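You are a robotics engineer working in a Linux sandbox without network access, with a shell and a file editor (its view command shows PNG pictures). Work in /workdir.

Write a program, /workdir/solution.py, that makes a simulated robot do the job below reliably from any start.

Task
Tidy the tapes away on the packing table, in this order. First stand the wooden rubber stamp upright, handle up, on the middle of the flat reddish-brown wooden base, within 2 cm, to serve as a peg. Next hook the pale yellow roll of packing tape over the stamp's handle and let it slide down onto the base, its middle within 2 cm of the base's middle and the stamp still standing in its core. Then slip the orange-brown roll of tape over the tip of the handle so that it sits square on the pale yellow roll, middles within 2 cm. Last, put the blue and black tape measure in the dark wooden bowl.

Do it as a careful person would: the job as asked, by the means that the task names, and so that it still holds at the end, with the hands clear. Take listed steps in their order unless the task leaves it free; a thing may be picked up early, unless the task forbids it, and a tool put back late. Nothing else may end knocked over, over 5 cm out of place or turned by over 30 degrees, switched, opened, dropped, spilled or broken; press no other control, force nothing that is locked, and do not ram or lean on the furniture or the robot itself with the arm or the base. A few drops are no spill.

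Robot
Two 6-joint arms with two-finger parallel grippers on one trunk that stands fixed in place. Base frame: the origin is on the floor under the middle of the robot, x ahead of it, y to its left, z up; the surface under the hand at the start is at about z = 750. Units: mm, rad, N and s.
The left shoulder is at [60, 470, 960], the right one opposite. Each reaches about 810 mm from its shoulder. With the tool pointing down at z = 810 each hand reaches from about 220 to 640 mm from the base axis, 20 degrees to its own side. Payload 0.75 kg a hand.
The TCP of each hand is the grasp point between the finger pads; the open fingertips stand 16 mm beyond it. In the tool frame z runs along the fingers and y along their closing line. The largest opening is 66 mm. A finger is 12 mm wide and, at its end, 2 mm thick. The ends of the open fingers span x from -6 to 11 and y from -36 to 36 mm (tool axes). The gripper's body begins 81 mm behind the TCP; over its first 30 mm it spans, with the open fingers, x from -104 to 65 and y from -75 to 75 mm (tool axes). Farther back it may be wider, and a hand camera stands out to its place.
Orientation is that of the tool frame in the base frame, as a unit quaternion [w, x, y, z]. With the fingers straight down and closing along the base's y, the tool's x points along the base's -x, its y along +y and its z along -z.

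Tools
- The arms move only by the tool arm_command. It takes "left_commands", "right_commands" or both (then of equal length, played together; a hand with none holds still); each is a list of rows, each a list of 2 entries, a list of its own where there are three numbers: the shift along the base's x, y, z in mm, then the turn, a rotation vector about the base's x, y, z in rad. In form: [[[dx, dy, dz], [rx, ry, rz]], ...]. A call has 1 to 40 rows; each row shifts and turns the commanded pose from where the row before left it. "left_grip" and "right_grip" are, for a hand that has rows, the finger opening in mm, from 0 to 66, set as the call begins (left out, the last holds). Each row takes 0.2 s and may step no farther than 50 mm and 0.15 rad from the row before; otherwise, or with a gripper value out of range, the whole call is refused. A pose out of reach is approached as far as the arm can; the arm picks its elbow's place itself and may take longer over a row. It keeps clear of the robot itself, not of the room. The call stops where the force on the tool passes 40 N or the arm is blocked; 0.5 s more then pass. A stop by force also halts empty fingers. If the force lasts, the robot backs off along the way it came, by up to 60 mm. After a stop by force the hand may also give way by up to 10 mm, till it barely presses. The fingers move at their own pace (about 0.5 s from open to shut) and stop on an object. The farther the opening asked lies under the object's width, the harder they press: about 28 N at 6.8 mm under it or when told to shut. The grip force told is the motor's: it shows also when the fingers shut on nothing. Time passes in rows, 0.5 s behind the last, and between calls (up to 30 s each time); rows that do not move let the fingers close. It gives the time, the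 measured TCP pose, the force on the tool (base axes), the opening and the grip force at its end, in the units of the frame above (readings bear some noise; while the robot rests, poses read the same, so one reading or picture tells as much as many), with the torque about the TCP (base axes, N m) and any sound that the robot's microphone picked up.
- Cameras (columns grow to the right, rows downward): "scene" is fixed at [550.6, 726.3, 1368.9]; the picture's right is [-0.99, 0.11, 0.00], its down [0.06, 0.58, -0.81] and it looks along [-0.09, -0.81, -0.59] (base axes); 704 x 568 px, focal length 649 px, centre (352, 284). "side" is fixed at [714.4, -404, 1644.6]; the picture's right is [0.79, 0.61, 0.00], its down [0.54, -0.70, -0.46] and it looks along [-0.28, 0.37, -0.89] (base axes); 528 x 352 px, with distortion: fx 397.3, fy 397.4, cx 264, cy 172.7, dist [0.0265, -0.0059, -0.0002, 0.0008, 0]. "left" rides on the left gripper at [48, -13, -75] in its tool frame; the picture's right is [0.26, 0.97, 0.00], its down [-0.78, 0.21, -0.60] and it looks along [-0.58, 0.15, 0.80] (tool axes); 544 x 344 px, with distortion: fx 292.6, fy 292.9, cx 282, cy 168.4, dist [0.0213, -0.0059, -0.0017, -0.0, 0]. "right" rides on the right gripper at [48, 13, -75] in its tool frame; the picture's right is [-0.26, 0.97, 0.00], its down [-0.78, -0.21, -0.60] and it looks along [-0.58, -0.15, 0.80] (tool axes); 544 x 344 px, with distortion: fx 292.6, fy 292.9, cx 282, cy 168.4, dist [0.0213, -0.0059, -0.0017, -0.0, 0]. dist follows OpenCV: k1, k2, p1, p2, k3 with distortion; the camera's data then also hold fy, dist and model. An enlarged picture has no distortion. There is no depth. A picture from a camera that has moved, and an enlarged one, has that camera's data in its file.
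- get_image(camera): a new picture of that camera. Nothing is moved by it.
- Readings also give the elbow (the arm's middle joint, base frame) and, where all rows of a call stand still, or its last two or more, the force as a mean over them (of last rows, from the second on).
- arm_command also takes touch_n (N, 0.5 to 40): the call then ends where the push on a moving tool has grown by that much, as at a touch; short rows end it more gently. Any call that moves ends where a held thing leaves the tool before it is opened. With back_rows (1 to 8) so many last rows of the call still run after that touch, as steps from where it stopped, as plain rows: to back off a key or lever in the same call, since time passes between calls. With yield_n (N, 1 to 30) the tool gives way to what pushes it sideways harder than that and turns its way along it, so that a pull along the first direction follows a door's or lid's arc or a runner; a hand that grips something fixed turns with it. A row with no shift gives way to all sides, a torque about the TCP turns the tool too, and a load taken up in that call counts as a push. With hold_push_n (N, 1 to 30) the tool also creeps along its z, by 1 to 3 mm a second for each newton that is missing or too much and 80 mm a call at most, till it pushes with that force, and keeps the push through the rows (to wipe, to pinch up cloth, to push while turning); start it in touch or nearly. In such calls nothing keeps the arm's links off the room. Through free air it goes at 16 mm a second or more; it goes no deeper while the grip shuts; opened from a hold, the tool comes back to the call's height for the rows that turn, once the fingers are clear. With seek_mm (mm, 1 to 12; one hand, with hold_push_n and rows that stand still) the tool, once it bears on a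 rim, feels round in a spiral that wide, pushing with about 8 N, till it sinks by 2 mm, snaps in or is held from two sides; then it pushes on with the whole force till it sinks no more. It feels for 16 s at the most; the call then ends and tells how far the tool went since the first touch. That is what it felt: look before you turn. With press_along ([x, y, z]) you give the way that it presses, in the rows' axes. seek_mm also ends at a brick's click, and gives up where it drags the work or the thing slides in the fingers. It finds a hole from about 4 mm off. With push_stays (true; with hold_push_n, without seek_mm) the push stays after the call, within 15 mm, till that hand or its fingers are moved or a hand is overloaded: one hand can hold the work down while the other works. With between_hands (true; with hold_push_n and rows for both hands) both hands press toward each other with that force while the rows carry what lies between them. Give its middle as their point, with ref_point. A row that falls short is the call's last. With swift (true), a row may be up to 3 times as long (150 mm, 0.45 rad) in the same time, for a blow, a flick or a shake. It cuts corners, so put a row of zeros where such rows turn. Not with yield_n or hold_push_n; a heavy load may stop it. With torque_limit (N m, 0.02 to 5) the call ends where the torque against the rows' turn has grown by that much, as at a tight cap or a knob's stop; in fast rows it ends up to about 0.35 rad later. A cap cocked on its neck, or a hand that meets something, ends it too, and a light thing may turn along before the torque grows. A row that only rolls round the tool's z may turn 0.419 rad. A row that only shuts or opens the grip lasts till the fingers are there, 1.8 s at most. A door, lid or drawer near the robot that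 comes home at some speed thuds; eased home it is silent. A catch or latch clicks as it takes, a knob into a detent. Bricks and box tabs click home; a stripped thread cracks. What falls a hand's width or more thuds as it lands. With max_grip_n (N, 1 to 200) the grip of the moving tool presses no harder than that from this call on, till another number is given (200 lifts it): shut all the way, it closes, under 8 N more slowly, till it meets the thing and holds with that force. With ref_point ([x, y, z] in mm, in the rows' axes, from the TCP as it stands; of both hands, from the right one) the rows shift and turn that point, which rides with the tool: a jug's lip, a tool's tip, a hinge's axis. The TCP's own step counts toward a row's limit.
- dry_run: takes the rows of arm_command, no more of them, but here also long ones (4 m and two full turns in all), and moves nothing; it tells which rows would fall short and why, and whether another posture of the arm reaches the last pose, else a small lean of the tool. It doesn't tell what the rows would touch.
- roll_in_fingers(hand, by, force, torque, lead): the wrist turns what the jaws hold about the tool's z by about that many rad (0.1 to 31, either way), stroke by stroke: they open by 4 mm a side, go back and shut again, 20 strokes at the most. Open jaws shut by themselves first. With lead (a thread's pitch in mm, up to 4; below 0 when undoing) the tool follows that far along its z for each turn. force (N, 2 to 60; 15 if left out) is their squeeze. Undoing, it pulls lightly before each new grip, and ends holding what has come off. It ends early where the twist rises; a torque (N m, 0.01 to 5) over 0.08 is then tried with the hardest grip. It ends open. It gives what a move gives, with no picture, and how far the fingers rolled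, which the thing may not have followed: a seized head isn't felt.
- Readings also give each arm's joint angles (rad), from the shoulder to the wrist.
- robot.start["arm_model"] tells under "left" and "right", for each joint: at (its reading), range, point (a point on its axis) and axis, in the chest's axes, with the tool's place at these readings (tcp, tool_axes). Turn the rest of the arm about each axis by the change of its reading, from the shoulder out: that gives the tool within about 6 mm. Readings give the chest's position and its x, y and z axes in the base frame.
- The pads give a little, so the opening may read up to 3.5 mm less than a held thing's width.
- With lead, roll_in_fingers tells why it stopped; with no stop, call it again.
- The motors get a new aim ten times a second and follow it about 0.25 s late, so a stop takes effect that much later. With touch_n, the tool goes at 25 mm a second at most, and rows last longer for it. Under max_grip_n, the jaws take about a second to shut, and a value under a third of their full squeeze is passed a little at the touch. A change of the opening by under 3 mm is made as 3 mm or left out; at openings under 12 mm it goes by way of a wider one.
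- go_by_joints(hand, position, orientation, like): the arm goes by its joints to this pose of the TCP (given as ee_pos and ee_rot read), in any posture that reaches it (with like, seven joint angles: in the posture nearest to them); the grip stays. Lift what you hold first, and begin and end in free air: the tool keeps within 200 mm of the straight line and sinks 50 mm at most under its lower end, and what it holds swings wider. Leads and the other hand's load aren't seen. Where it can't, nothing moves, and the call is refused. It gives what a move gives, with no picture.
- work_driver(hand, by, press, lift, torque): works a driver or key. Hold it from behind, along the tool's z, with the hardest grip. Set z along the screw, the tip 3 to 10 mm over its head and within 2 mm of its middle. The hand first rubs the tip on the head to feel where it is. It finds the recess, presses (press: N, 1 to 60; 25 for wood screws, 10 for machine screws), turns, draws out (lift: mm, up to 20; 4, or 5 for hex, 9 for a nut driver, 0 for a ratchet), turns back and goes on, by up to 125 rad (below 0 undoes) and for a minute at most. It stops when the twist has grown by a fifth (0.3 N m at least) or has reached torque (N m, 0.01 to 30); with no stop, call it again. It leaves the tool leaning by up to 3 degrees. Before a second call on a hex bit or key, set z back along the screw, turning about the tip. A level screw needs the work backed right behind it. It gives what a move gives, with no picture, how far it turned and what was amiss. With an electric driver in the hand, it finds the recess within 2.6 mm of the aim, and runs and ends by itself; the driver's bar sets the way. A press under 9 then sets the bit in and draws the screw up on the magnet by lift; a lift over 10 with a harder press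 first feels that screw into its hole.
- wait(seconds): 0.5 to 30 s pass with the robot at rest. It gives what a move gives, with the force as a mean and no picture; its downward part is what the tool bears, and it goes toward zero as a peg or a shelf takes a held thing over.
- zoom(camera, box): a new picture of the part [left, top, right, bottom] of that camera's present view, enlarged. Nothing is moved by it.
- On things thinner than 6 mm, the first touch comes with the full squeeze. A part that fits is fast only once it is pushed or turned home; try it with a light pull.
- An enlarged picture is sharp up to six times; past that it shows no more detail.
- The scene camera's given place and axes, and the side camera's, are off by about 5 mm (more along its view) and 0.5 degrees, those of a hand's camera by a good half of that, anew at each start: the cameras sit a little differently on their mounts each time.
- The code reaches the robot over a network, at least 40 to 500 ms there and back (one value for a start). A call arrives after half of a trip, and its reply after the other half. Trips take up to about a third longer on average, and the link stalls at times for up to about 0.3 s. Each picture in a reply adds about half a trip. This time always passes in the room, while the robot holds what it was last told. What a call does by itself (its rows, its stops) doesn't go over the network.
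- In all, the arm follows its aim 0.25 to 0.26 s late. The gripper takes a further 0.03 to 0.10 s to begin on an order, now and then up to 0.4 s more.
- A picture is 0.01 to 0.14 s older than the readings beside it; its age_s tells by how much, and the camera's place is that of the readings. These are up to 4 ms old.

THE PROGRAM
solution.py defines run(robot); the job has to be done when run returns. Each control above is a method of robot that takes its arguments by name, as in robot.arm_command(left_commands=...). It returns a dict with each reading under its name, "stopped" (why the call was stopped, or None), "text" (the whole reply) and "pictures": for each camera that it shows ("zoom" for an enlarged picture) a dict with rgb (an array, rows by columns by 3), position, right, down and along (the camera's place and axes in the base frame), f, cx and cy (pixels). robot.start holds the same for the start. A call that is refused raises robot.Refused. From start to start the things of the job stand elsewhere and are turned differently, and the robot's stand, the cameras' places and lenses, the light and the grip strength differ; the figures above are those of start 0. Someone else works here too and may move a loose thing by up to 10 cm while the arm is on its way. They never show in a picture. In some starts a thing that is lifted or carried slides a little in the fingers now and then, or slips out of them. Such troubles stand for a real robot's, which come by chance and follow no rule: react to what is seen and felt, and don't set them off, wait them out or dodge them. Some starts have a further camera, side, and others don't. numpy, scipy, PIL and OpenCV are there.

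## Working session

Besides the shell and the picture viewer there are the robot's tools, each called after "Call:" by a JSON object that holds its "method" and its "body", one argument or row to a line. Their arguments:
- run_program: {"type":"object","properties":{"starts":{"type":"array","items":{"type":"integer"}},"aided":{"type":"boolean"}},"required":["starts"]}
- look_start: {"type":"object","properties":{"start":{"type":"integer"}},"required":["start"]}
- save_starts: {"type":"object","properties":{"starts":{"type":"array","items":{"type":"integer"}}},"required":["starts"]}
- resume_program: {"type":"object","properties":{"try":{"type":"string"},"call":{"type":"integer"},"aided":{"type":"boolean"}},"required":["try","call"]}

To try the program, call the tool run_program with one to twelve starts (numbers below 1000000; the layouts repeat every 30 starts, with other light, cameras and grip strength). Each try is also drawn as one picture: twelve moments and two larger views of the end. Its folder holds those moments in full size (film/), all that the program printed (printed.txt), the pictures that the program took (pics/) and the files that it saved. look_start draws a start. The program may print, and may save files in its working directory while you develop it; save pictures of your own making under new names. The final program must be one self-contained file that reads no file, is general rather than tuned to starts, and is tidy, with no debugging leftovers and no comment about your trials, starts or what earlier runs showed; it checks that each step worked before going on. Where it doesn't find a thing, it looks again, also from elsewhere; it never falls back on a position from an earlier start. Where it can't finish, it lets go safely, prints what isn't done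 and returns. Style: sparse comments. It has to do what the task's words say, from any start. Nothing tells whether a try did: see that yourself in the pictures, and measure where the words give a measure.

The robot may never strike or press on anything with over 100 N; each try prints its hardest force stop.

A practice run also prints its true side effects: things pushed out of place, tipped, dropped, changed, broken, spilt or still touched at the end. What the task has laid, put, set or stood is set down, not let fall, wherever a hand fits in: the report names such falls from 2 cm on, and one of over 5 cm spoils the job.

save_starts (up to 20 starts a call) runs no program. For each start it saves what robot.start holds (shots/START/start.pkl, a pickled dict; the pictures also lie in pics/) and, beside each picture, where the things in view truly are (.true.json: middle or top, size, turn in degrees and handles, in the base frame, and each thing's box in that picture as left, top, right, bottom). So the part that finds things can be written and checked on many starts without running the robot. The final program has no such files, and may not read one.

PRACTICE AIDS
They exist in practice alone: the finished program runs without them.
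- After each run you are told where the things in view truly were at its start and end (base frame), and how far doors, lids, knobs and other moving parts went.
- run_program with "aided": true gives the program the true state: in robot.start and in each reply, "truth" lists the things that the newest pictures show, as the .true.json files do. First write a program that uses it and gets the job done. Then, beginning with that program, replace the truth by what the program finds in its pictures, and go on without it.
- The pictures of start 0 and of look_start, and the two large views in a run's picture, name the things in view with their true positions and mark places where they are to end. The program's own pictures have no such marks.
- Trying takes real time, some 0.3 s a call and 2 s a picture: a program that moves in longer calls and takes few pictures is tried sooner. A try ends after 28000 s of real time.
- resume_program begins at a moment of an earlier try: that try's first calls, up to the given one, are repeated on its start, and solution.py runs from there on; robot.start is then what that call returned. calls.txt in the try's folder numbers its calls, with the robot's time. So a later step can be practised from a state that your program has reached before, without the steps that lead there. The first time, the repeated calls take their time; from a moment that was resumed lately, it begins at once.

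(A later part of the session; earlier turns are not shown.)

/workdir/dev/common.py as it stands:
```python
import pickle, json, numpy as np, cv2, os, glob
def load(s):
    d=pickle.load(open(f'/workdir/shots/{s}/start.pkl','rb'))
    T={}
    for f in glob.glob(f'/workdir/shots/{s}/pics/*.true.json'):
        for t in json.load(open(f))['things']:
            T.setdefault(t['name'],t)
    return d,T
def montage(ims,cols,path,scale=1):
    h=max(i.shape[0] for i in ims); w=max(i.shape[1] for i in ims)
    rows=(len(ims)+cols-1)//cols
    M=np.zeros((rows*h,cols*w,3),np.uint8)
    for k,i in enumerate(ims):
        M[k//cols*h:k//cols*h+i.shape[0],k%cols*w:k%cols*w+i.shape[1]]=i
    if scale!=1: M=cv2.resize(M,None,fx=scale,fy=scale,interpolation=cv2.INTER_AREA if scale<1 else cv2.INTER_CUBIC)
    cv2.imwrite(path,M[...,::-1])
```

View /workdir/dev/m0.png

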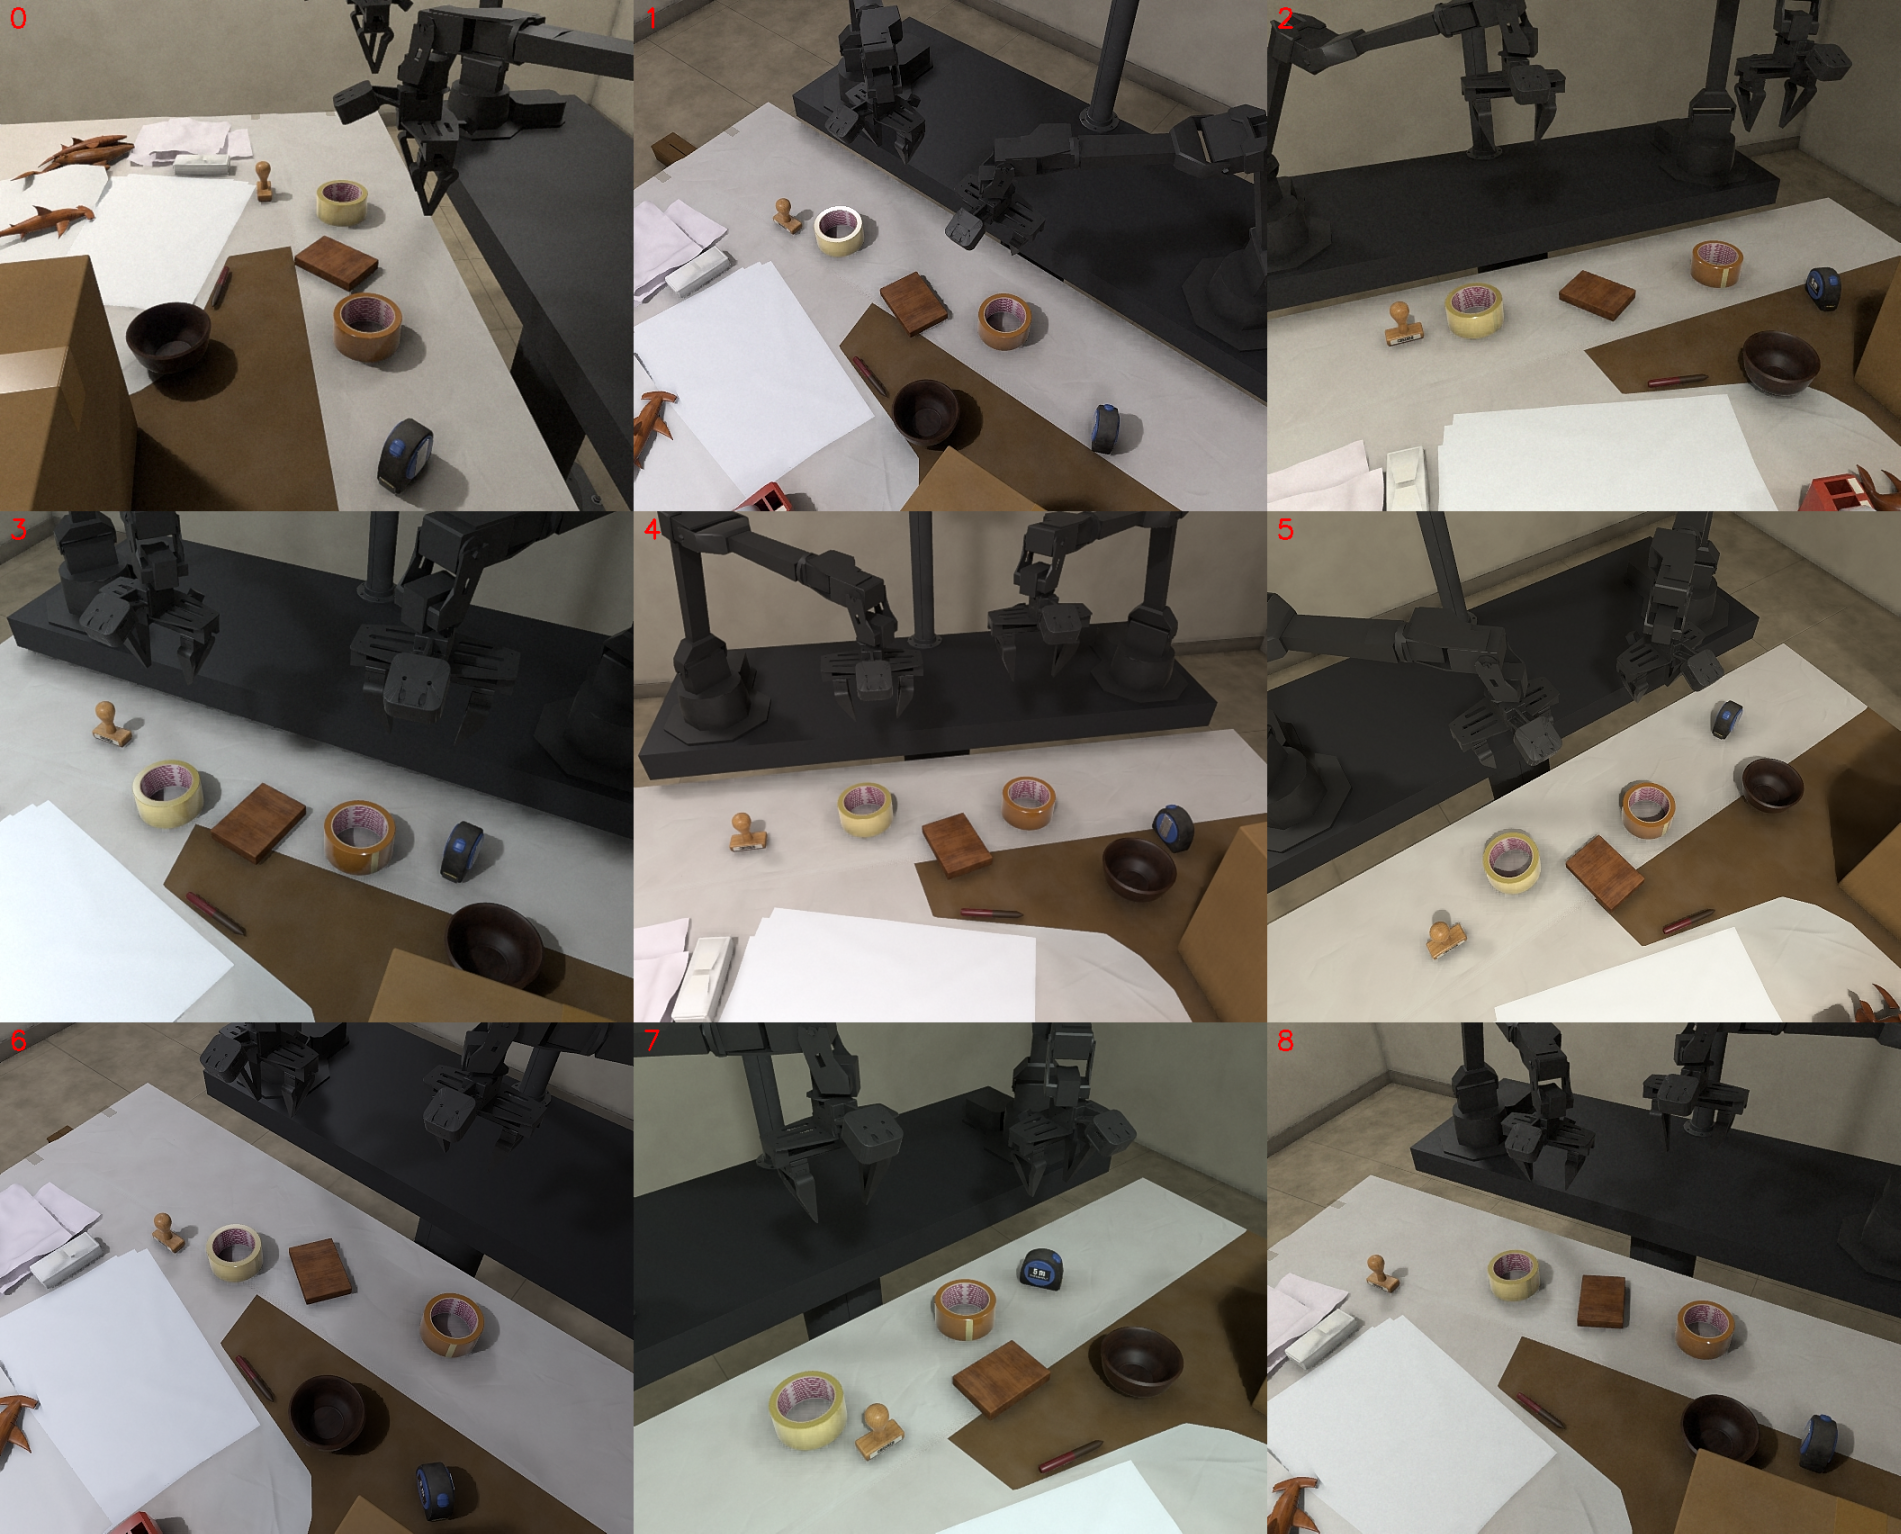

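View /workdir/dev/m1.png

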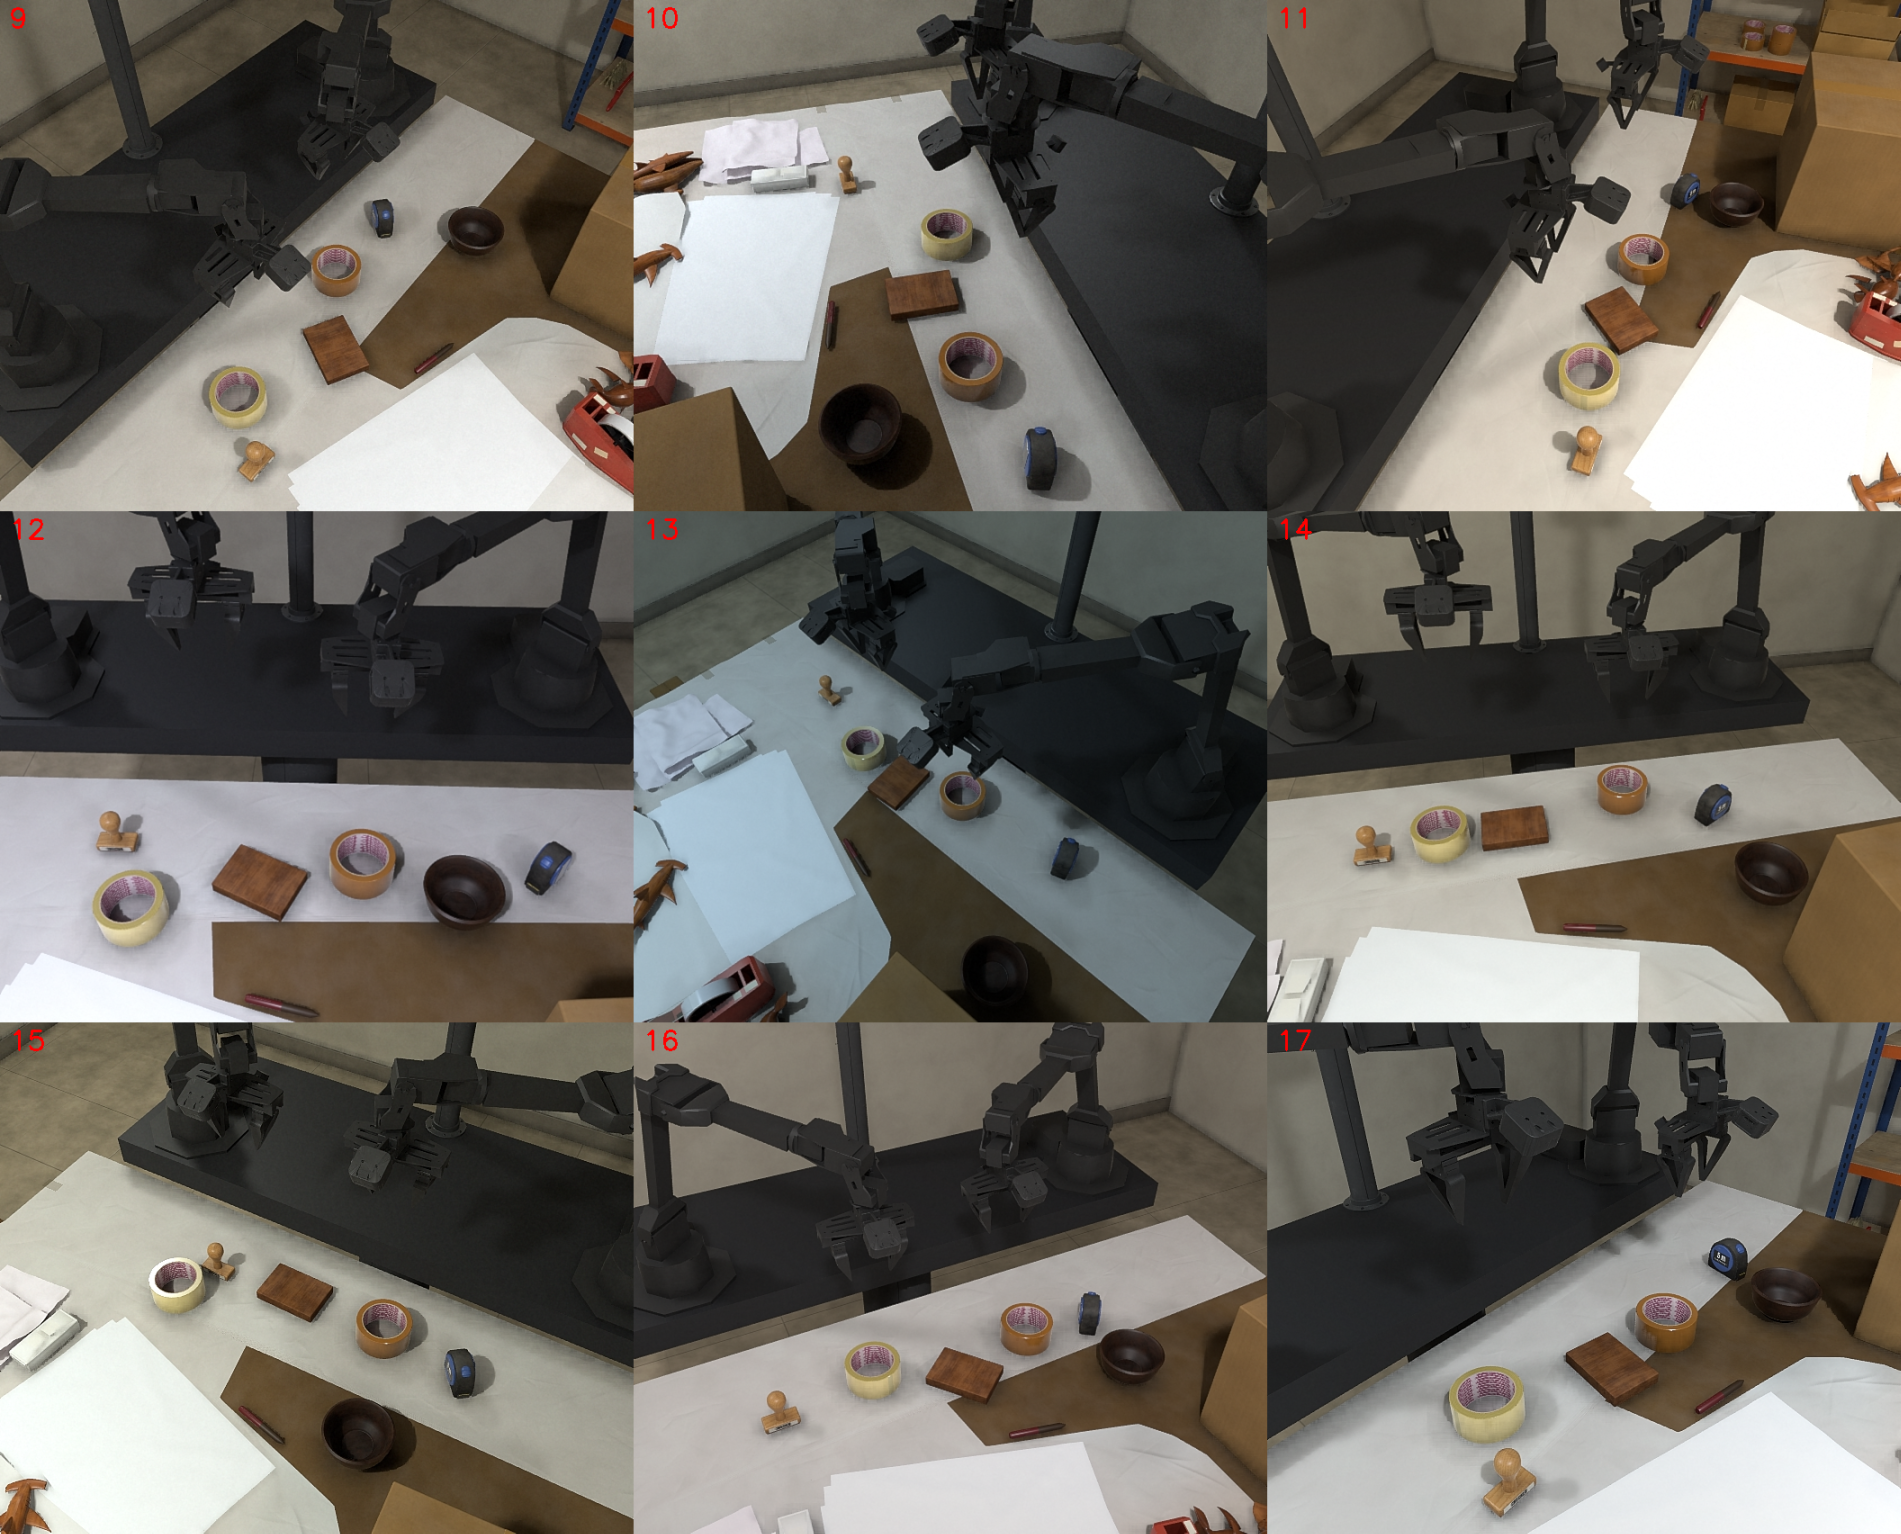

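View /workdir/dev/m2.png

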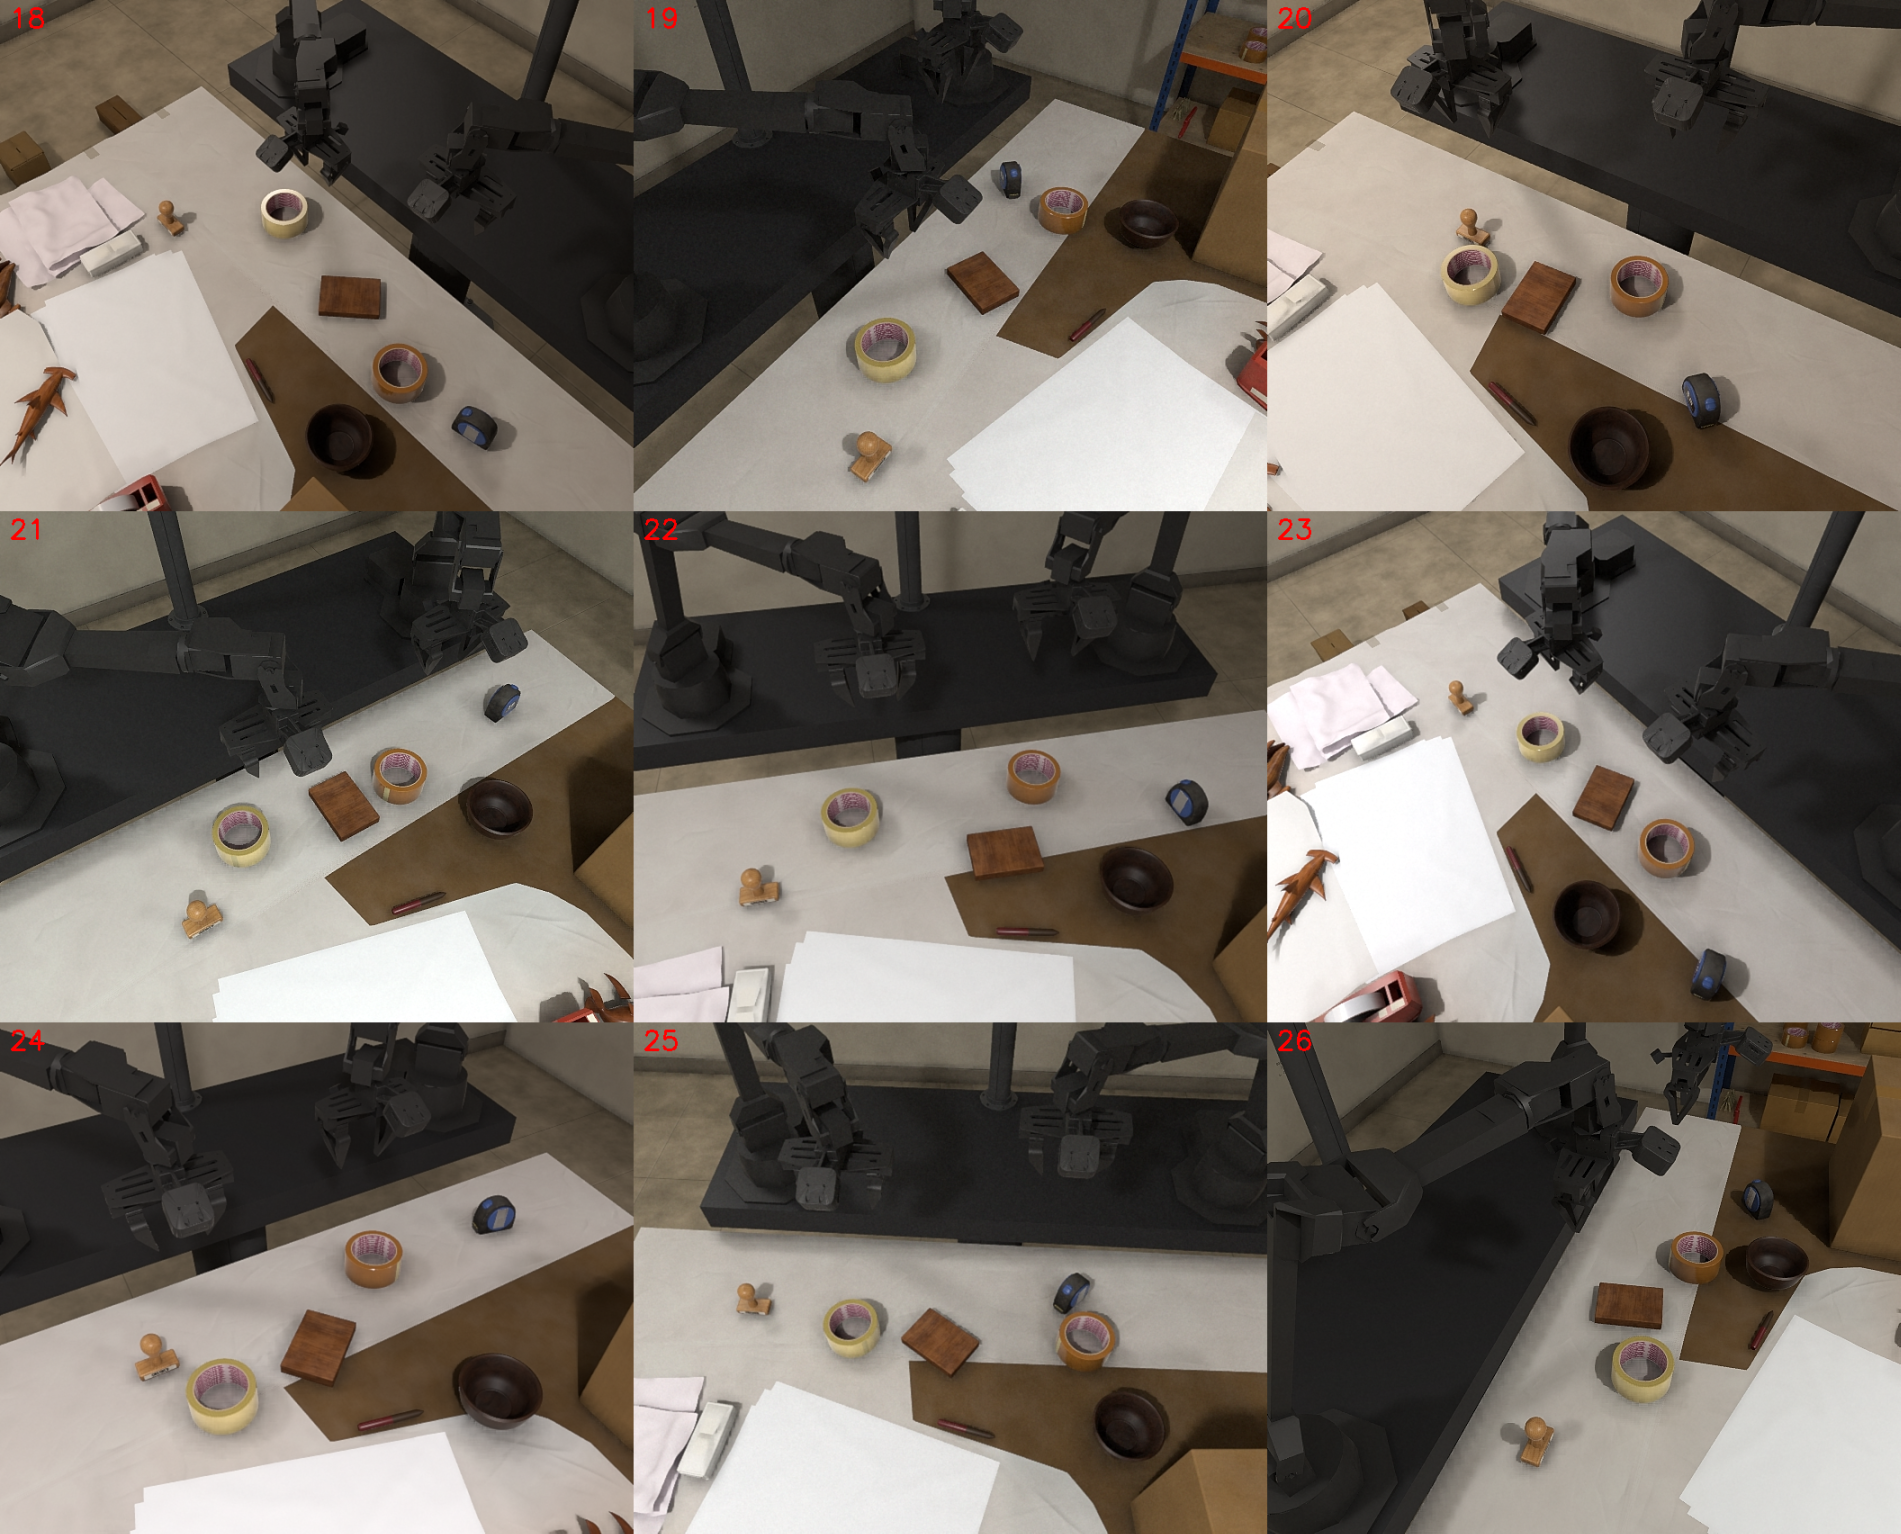

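View /workdir/dev/m3.png

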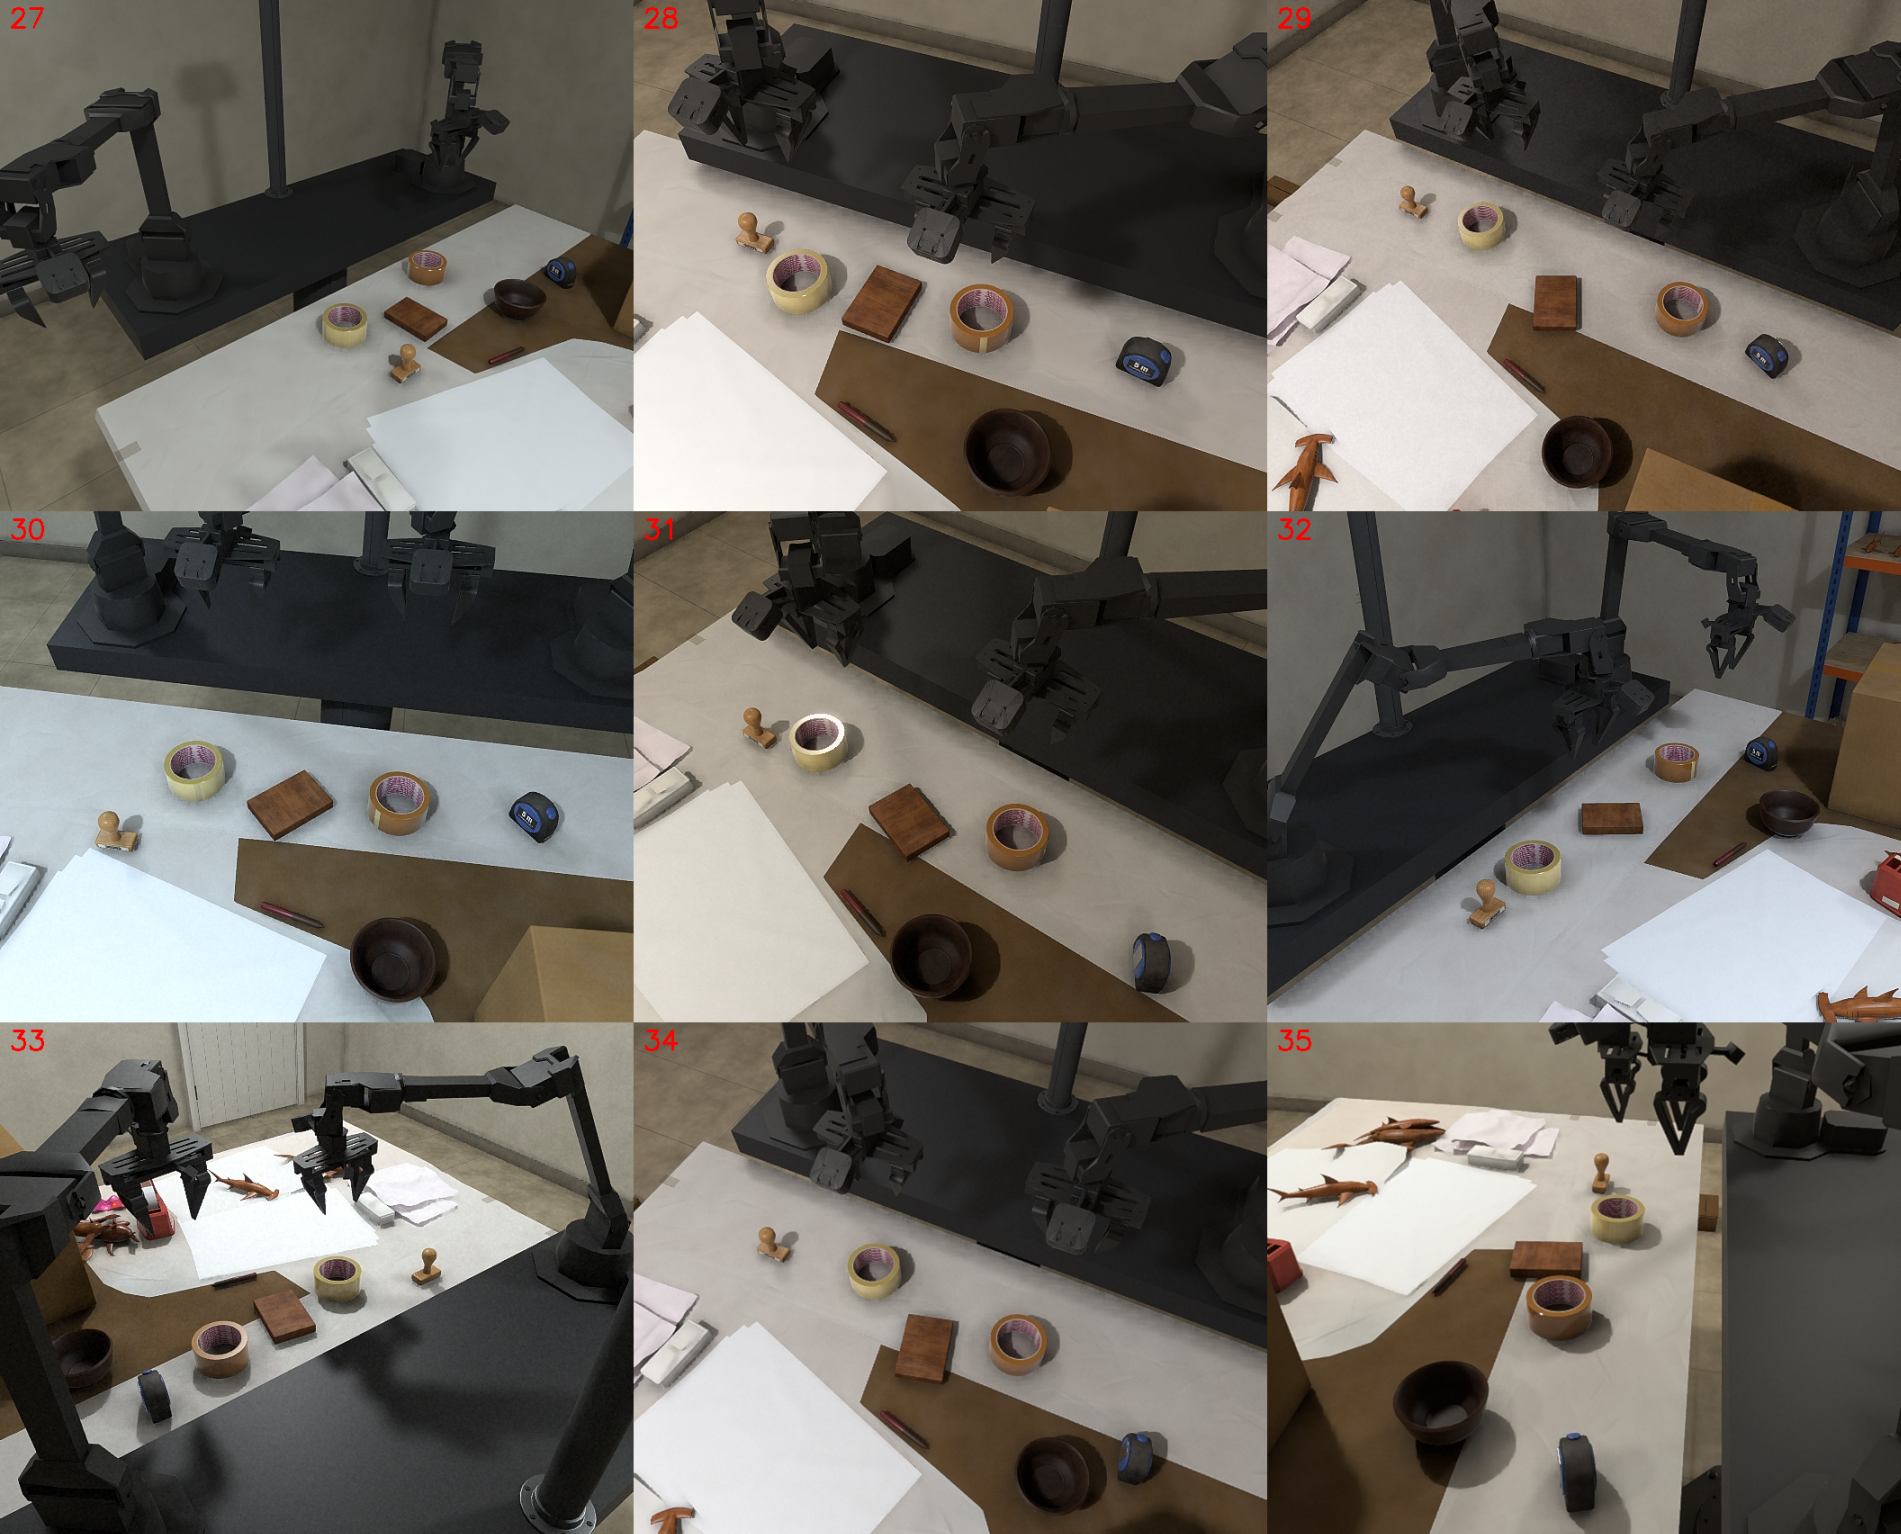

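```bash
cd /workdir; cat > solution.py <<'E'
import numpy as np, pickle, time, os, sys
def proj(p,X):
    d=np.array(X,float)-p['position']
    z=d@p['along']
    return np.array([p['cx']+p['f']*(d@p['right'])/z, p['cy']+p['f']*(d@p['down'])/z]), z
def run(robot):
    print(os.getcwd(), sys.version, os.cpu_count())
    print([a for a in dir(robot) if not a.startswith('_')])
    s=robot.start
    print(s.keys()); print(s['truth'])
    T={t['name']:t for t in s['truth']} if isinstance(s['truth'],list) else None
    out=[]
    sc=s['pictures']['scene']
    for n in ['rubber stamp','packing tape roll','brown parcel tape roll','tape measure','dark wooden bowl','sanded display base']:
        uv,z=proj(sc,T[n]['centre'])
        h=75*sc['f']/z
        r=robot.zoom(camera='scene',box=[int(uv[0]-h),int(uv[1]-h),int(uv[0]+h),int(uv[1]+h)])
        print(r.keys(), r['text'], {k:(v if k!='rgb' else v.shape) for k,v in r['pictures']['zoom'].items()})
        out.append(r)
    r=robot.arm_command(right_commands=[[[10,0,-10],[0,0,0]]]*4)
    print(r.keys(), r['text'], r['pictures'].keys())
    r=robot.wait(seconds=0.5)
    print(r.keys(), r['text'], r['pictures'].keys())
    r=robot.get_image(camera='right')
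    print(r.keys(), r['text'], r['pictures'].keys())
    r=robot.zoom(camera='right',box=[0,0,544,344])
    print(r['text'],{k:(v if k!='rgb' else v.shape) for k,v in r['pictures']['zoom'].items()})
    r=robot.dry_run(right_commands=[[[600,0,-10],[0,0,0]]])
    print(r)
    pickle.dump(out,open('zooms.pkl','wb'))
E
```

```text
(no output)
```

Call:
{"method": "run_program", "body": {
  "starts": [0],
  "aided": true
}}

```text
start 0: the program crashed; ended at 1 s after 4 calls; force stops 0; side effects: none; picture: runs/003_start0/film.png
truly, at the start (base frame, mm): rubber stamp middle [542.0, -340.0, 789.0], turned 90.0 degrees; sanded display base middle [428.0, -77.0, 760.0], turned 45.0 degrees; packing tape roll middle [393.0, -251.0, 774.0], turned 14.0 degrees; brown parcel tape roll middle [408.0, 103.0, 774.0], turned -49.0 degrees; tape measure middle [402.0, 325.0, 783.0], turned 43.0 degrees; wood bowl top [689.0, 111.0, 757.0], turned -4.0 degrees; dark red pen middle [627.0, -37.0, 757.0], turned 78.0 degrees; dark wooden bowl middle [689.0, 111.0, 778.0], turned -4.0 degrees
truly, at the end (base frame, mm): rubber stamp middle [542.0, -340.0, 789.0], turned 90.0 degrees; sanded display base middle [428.0, -77.0, 760.0], turned 45.0 degrees; packing tape roll middle [393.0, -251.0, 774.0], turned 14.0 degrees; brown parcel tape roll middle [408.0, 103.0, 774.0], turned -49.0 degrees; tape measure middle [402.0, 325.0, 783.0], turned 43.0 degrees; wood bowl top [689.0, 111.0, 757.0], turned -4.0 degrees; dark red pen middle [627.0, -37.0, 757.0], turned 78.0 degrees; dark wooden bowl middle [689.0, 111.0, 778.0], turned -4.0 degrees
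 {'name': 'brown parcel tape roll', 'centre': [408.0, 103.0, 774.0], 'size': [99.0, 98.0, 48.0], 'yaw': -49.0, 'tilt': 0, 'foot_top_z': [750.0, 798.0]}, {'name': 'tape measure', 'centre': [402.0, 325.0, 783.0], 'size': [72.0, 32.0, 67.0], 'yaw': 43.0, 'tilt': 1, 'foot_top_z': [750.0, 817.0]}, {'name': 'wood bowl', 'top': [689.0, 111.0, 757.0], 'size': [47.0, 47.0], 'yaw': -4.0}, {'name': 'dark red pen', 'centre': [627.0, -37.0, 757.0], 'size': [100.0, 12.0, 13.0], 'yaw': 78.0, 'tilt': 9, 'foot_top_z': [749.0, 764.0]}, {'name': 'dark wooden bowl', 'centre': [689.0, 111.0, 778.0], 'size': [116.0, 113.0, 57.0], 'yaw': -4.0, 'tilt': 0, 'foot_top_z': [750.0, 807.0]}]
dict_keys(['stopped', 'text', '7.01 times; it has an f, cx and cy of its own', 'truth', 'pictures']) 7.01 times; it has an f, cx and cy of its own {'position': array([ 550.6,  726.3, 1368.9]), 'right': array([-0.9942,  0.1073,  0.    ]), 'down': array([ 0.0628,  0.5821, -0.8107]), 'along': array([-0.087 , -0.806 , -0.5855]), 'f': 4548.6, 'cx': 755.2, 'cy': 862.5, 'age_s': 0.072, 'rgb': (568, 704, 3)}
dict_keys(['stopped', 'text', '6.76 times; it has an f, cx and cy of its own', 'truth', 'pictures']) 6.76 times; it has an f, cx and cy of its own {'position': array([ 550.6,  726.3, 1368.9]), 'right': array([-0.9942,  0.1073,  0.    ]), 'down': array([ 0.0628,  0.5821, -0.8107]), 'along': array([-0.087 , -0.806 , -0.5855]), 'f': 4386.2, 'cx': 159.3, 'cy': 655.9, 'age_s': 0.092, 'rgb': (568, 704, 3)}
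dict_keys(['stopped', 'text', '5.03 times; it has an f, cx and cy of its own', 'truth', 'pictures']) 5.03 times; it has an f, cx and cy of its own {'position': array([ 550.6,  726.3, 1368.9]), 'right': array([-0.9942,  0.1073,  0.    ]), 'down': array([ 0.0628,  0.5821, -0.8107]), 'along': array([-0.087 , -0.806 , -0.5855]), 'f': 3260.5, 'cx': 73.0, 'cy': -130.7, 'age_s': 0.064, 'rgb': (568, 704, 3)}
Traceback (most recent call last):
  File "solution.py", line 17, in run
    r=robot.zoom(camera='scene',box=[int(uv[0]-h),int(uv[1]-h),int(uv[0]+h),int(uv[1]+h)])
Refused: 577 is not a number from 0 to 568
```

```bash
cd /workdir; sed -i 's/box=\[int(uv\[0\]-h),int(uv\[1\]-h),int(uv\[0\]+h),int(uv\[1\]+h)\]/box=[max(0,int(uv[0]-h)),max(0,int(uv[1]-h)),min(704,int(uv[0]+h)),min(568,int(uv[1]+h))]/; s/print(s.keys()); print(s\[.truth.\])//; s/^        print(r.keys(), r\[.text.\], {k.*//' solution.py; cat runs/003_start0/printed.txt | head -3 | cut -c1-600; ls runs/003_start0 runs/003_start0/*/; cat runs/003_start0/calls.txt
```

```text
/workdir/runs/003_start0 3.13.15 (main, Aug  5 2026, 12:25:43) [GCC 15.3.0] 2
['Refused', 'start']
dict_keys(['stopped', 'text', 't', 'left_ee_pos', 'left_ee_rot', 'left_force', 'left_ft_torque', 'left_grip_width', 'left_gripper_force', 'left_joint angles', 'left_elbow', 'right_ee_pos', 'right_ee_rot', 'right_force', 'right_ft_torque', 'right_grip_width', 'right_gripper_force', 'right_joint angles', 'right_elbow', 'chest position', 'chest axes', 'truth', 'pictures', 'arm_model'])
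runs/003_start0:
calls.txt
film
film.png
pics
printed.txt
solution.py

runs/003_start0/film/:
00_0s.png
01_0s.png
02_0s.png
03_0s.png
04_0s.png
05_0s.png
06_1s.png
07_1s.png
08_1s.png
09_1s.png
10_1s.png
11_1s.png

runs/003_start0/pics/:
000_left.json
000_left.png
000_right.json
000_right.png
000_scene.json
000_scene.png
000_side.json
000_side.png
001_zoom.json
001_zoom.png
002_zoom.json
002_zoom.png
003_zoom.json
003_zoom.png
1 0.1 s zoom
2 0.3 s zoom
3 0.6 s zoom
```

Call:
{"method": "run_program", "body": {
  "starts": [12],
  "aided": true
}}

```text
start 12: the program ran to its end; ended at 4 s after 11 calls; force stops 0; side effects: none; picture: runs/004_start12/film.png
truly, at the start (base frame, mm): rubber stamp middle [367.0, -271.0, 789.0], turned 90.0 degrees; sanded display base middle [436.0, -34.0, 760.0], turned -25.0 degrees; packing tape roll middle [496.0, -214.0, 774.0], turned 103.0 degrees; brown parcel tape roll middle [408.0, 121.0, 774.0], turned -84.0 degrees; tape measure middle [409.0, 405.0, 783.0], turned -44.0 degrees; wood bowl top [468.0, 264.0, 757.0], turned -93.0 degrees; dark wooden bowl middle [468.0, 264.0, 778.0], turned -93.0 degrees; dark red pen middle [627.0, 13.0, 757.0], turned 78.0 degrees
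truly, at the end (base frame, mm): rubber stamp middle [367.0, -271.0, 789.0], turned 90.0 degrees; sanded display base middle [436.0, -34.0, 760.0], turned -25.0 degrees; packing tape roll middle [496.0, -214.0, 774.0], turned 103.0 degrees; brown parcel tape roll middle [408.0, 121.0, 774.0], turned -84.0 degrees; tape measure middle [409.0, 405.0, 783.0], turned -44.0 degrees; wood bowl top [468.0, 264.0, 757.0], turned -93.0 degrees; dark wooden bowl middle [468.0, 264.0, 778.0], turned -93.0 degrees; dark red pen middle [627.0, 13.0, 757.0], turned 78.0 degrees
 -0.32, 0.01]
left_grip_width: 65.9
left_gripper_force: 0.0
left_joint angles: [0.901, 0.271, 0.0, 1.367, -0.002, 1.518, 0.899]
left_elbow: [146.1, 361.9, 1233.0]
right_ee_pos: [310.1, -104.1, 1044.0]
right_ee_rot: [0.0, 0.0, 1.0, 0.0]
right_force: [1.5, 2.6, 6.5]
right_mean force: [1.22, 3.31, 7.14]
right_ft_torque: [-0.31, 0.14, -0.03]
right_grip_width: 65.9
right_gripper_force: 0.1
right_joint angles: [0.972, 0.293, 0.0, 1.23, 0.0, 1.618, 0.97]
right_elbow: [141.3, -351.0, 1230.0]
chest position: [-0.1, 0.0, 960.0]
chest axes: [[1.0, 0.0, 0.0], [0.0, 1.0, 0.0], [0.0, 0.0, 1.0]] dict_keys([])
dict_keys(['stopped', 'text', 'taken', 'truth', 'pictures']) taken dict_keys(['right'])
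1.01 times; it has an f, cx and cy of its own {'position': array([ 262.5,  -91.8, 1118. ]), 'right': array([2.548e-01, 9.670e-01, 5.000e-04]), 'down': array([ 0.7757, -0.2047,  0.597 ]), 'along': array([ 0.5774, -0.1517, -0.8022]), 'f': 296.2, 'cx': 281.2, 'cy': 168.6, 'age_s': 0.051, 'rgb': (346, 544, 3)}
{'stopped': None, 'text': 'right hand would fall short: row 1 (row 1: the arm is stretched; short by 457.0 mm and 0.0 rad; no clear posture reaches the last pose from here)', 'right hand would fall short': 'row 1 (row 1: the arm is stretched; short by 457.0 mm and 0.0 rad; no clear posture reaches the last pose from here)', 'truth': [{'name': 'rubber stamp', 'centre': [367.0, -271.0, 789.0], 'size': [62.0, 32.0, 78.0], 'yaw': 90.0, 'tilt': 0, 'foot_top_z': [750.0, 828.0], 'handles': [[367.0, -271.0, 811.0]]}, {'name': 'sanded display base', 'centre': [436.0, -34.0, 760.0], 'size': [85.0, 120.0, 20.0], 'yaw': -25.0, 'tilt': 0, 'foot_top_z': [750.0, 770.0]}, {'name': 'packing tape roll', 'centre': [496.0, -214.0, 774.0], 'size': [99.0, 98.0, 48.0], 'yaw': 103.0, 'tilt': 0, 'foot_top_z': [750.0, 798.0]}, {'name': 'brown parcel tape roll', 'centre': [408.0, 121.0, 774.0], 'size': [99.0, 98.0, 48.0], 'yaw': -84.0, 'tilt': 0, 'foot_top_z': [750.0, 798.0]}, {'name': 'tape measure', 'centre': [409.0, 405.0, 783.0], 'size': [72.0, 32.0, 67.0], 'yaw': -44.0, 'tilt': 1, 'foot_top_z': [750.0, 817.0]}, {'name': 'wood bowl', 'top': [468.0, 264.0, 757.0], 'size': [47.0, 47.0], 'yaw': -93.0}, {'name': 'dark wooden bowl', 'centre': [468.0, 264.0, 778.0], 'size': [116.0, 113.0, 57.0], 'yaw': -93.0, 'tilt': 0, 'foot_top_z': [750.0, 807.0]}, {'name': 'dark red pen', 'centre': [627.0, 13.0, 757.0], 'size': [100.0, 12.0, 13.0], 'yaw': 78.0, 'tilt': 9, 'foot_top_z': [749.0, 764.0]}], 'pictures':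 {}}
```

```bash
cd /workdir; grep -a "dict_keys" runs/004_start12/printed.txt | cut -c1-200; grep -a -B0 -A0 "dict_keys(\['right\|dict_keys(\['scene" runs/004_start12/printed.txt | cut -c1-300; ls runs/004_start12/pics; cd dev; python3 -c "
from common import *
o=pickle.load(open('../runs/004_start12/zooms.pkl','rb'))
montage([r['pictures']['zoom']['rgb'] for r in o],3,'a.png',0.85)"
```

```text
dict_keys(['stopped', 'text', 't', 'left_ee_pos', 'left_ee_rot', 'left_force', 'left_ft_torque', 'left_grip_width', 'left_gripper_force', 'left_joint angles', 'left_elbow', 'right_ee_pos', 'right_ee_r
chest axes: [[1.0, 0.0, 0.0], [0.0, 1.0, 0.0], [0.0, 0.0, 1.0]] dict_keys([])
dict_keys(['stopped', 'text', 't', 'left_ee_pos', 'left_ee_rot', 'left_force', 'left_mean force', 'left_ft_torque', 'left_grip_width', 'left_gripper_force', 'left_joint angles', 'left_elbow', 'right_e
chest axes: [[1.0, 0.0, 0.0], [0.0, 1.0, 0.0], [0.0, 0.0, 1.0]] dict_keys([])
dict_keys(['stopped', 'text', 'taken', 'truth', 'pictures']) taken dict_keys(['right'])
dict_keys(['stopped', 'text', 'taken', 'truth', 'pictures']) taken dict_keys(['right'])
000_left.json
000_left.png
000_right.json
000_right.png
000_scene.json
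000_scene.png
000_side.json
000_side.png
001_zoom.json
001_zoom.png
002_zoom.json
002_zoom.png
003_zoom.json
003_zoom.png
004_zoom.json
004_zoom.png
005_zoom.json
005_zoom.png
006_zoom.json
006_zoom.png
009_right.json
009_right.png
010_zoom.json
010_zoom.png
```

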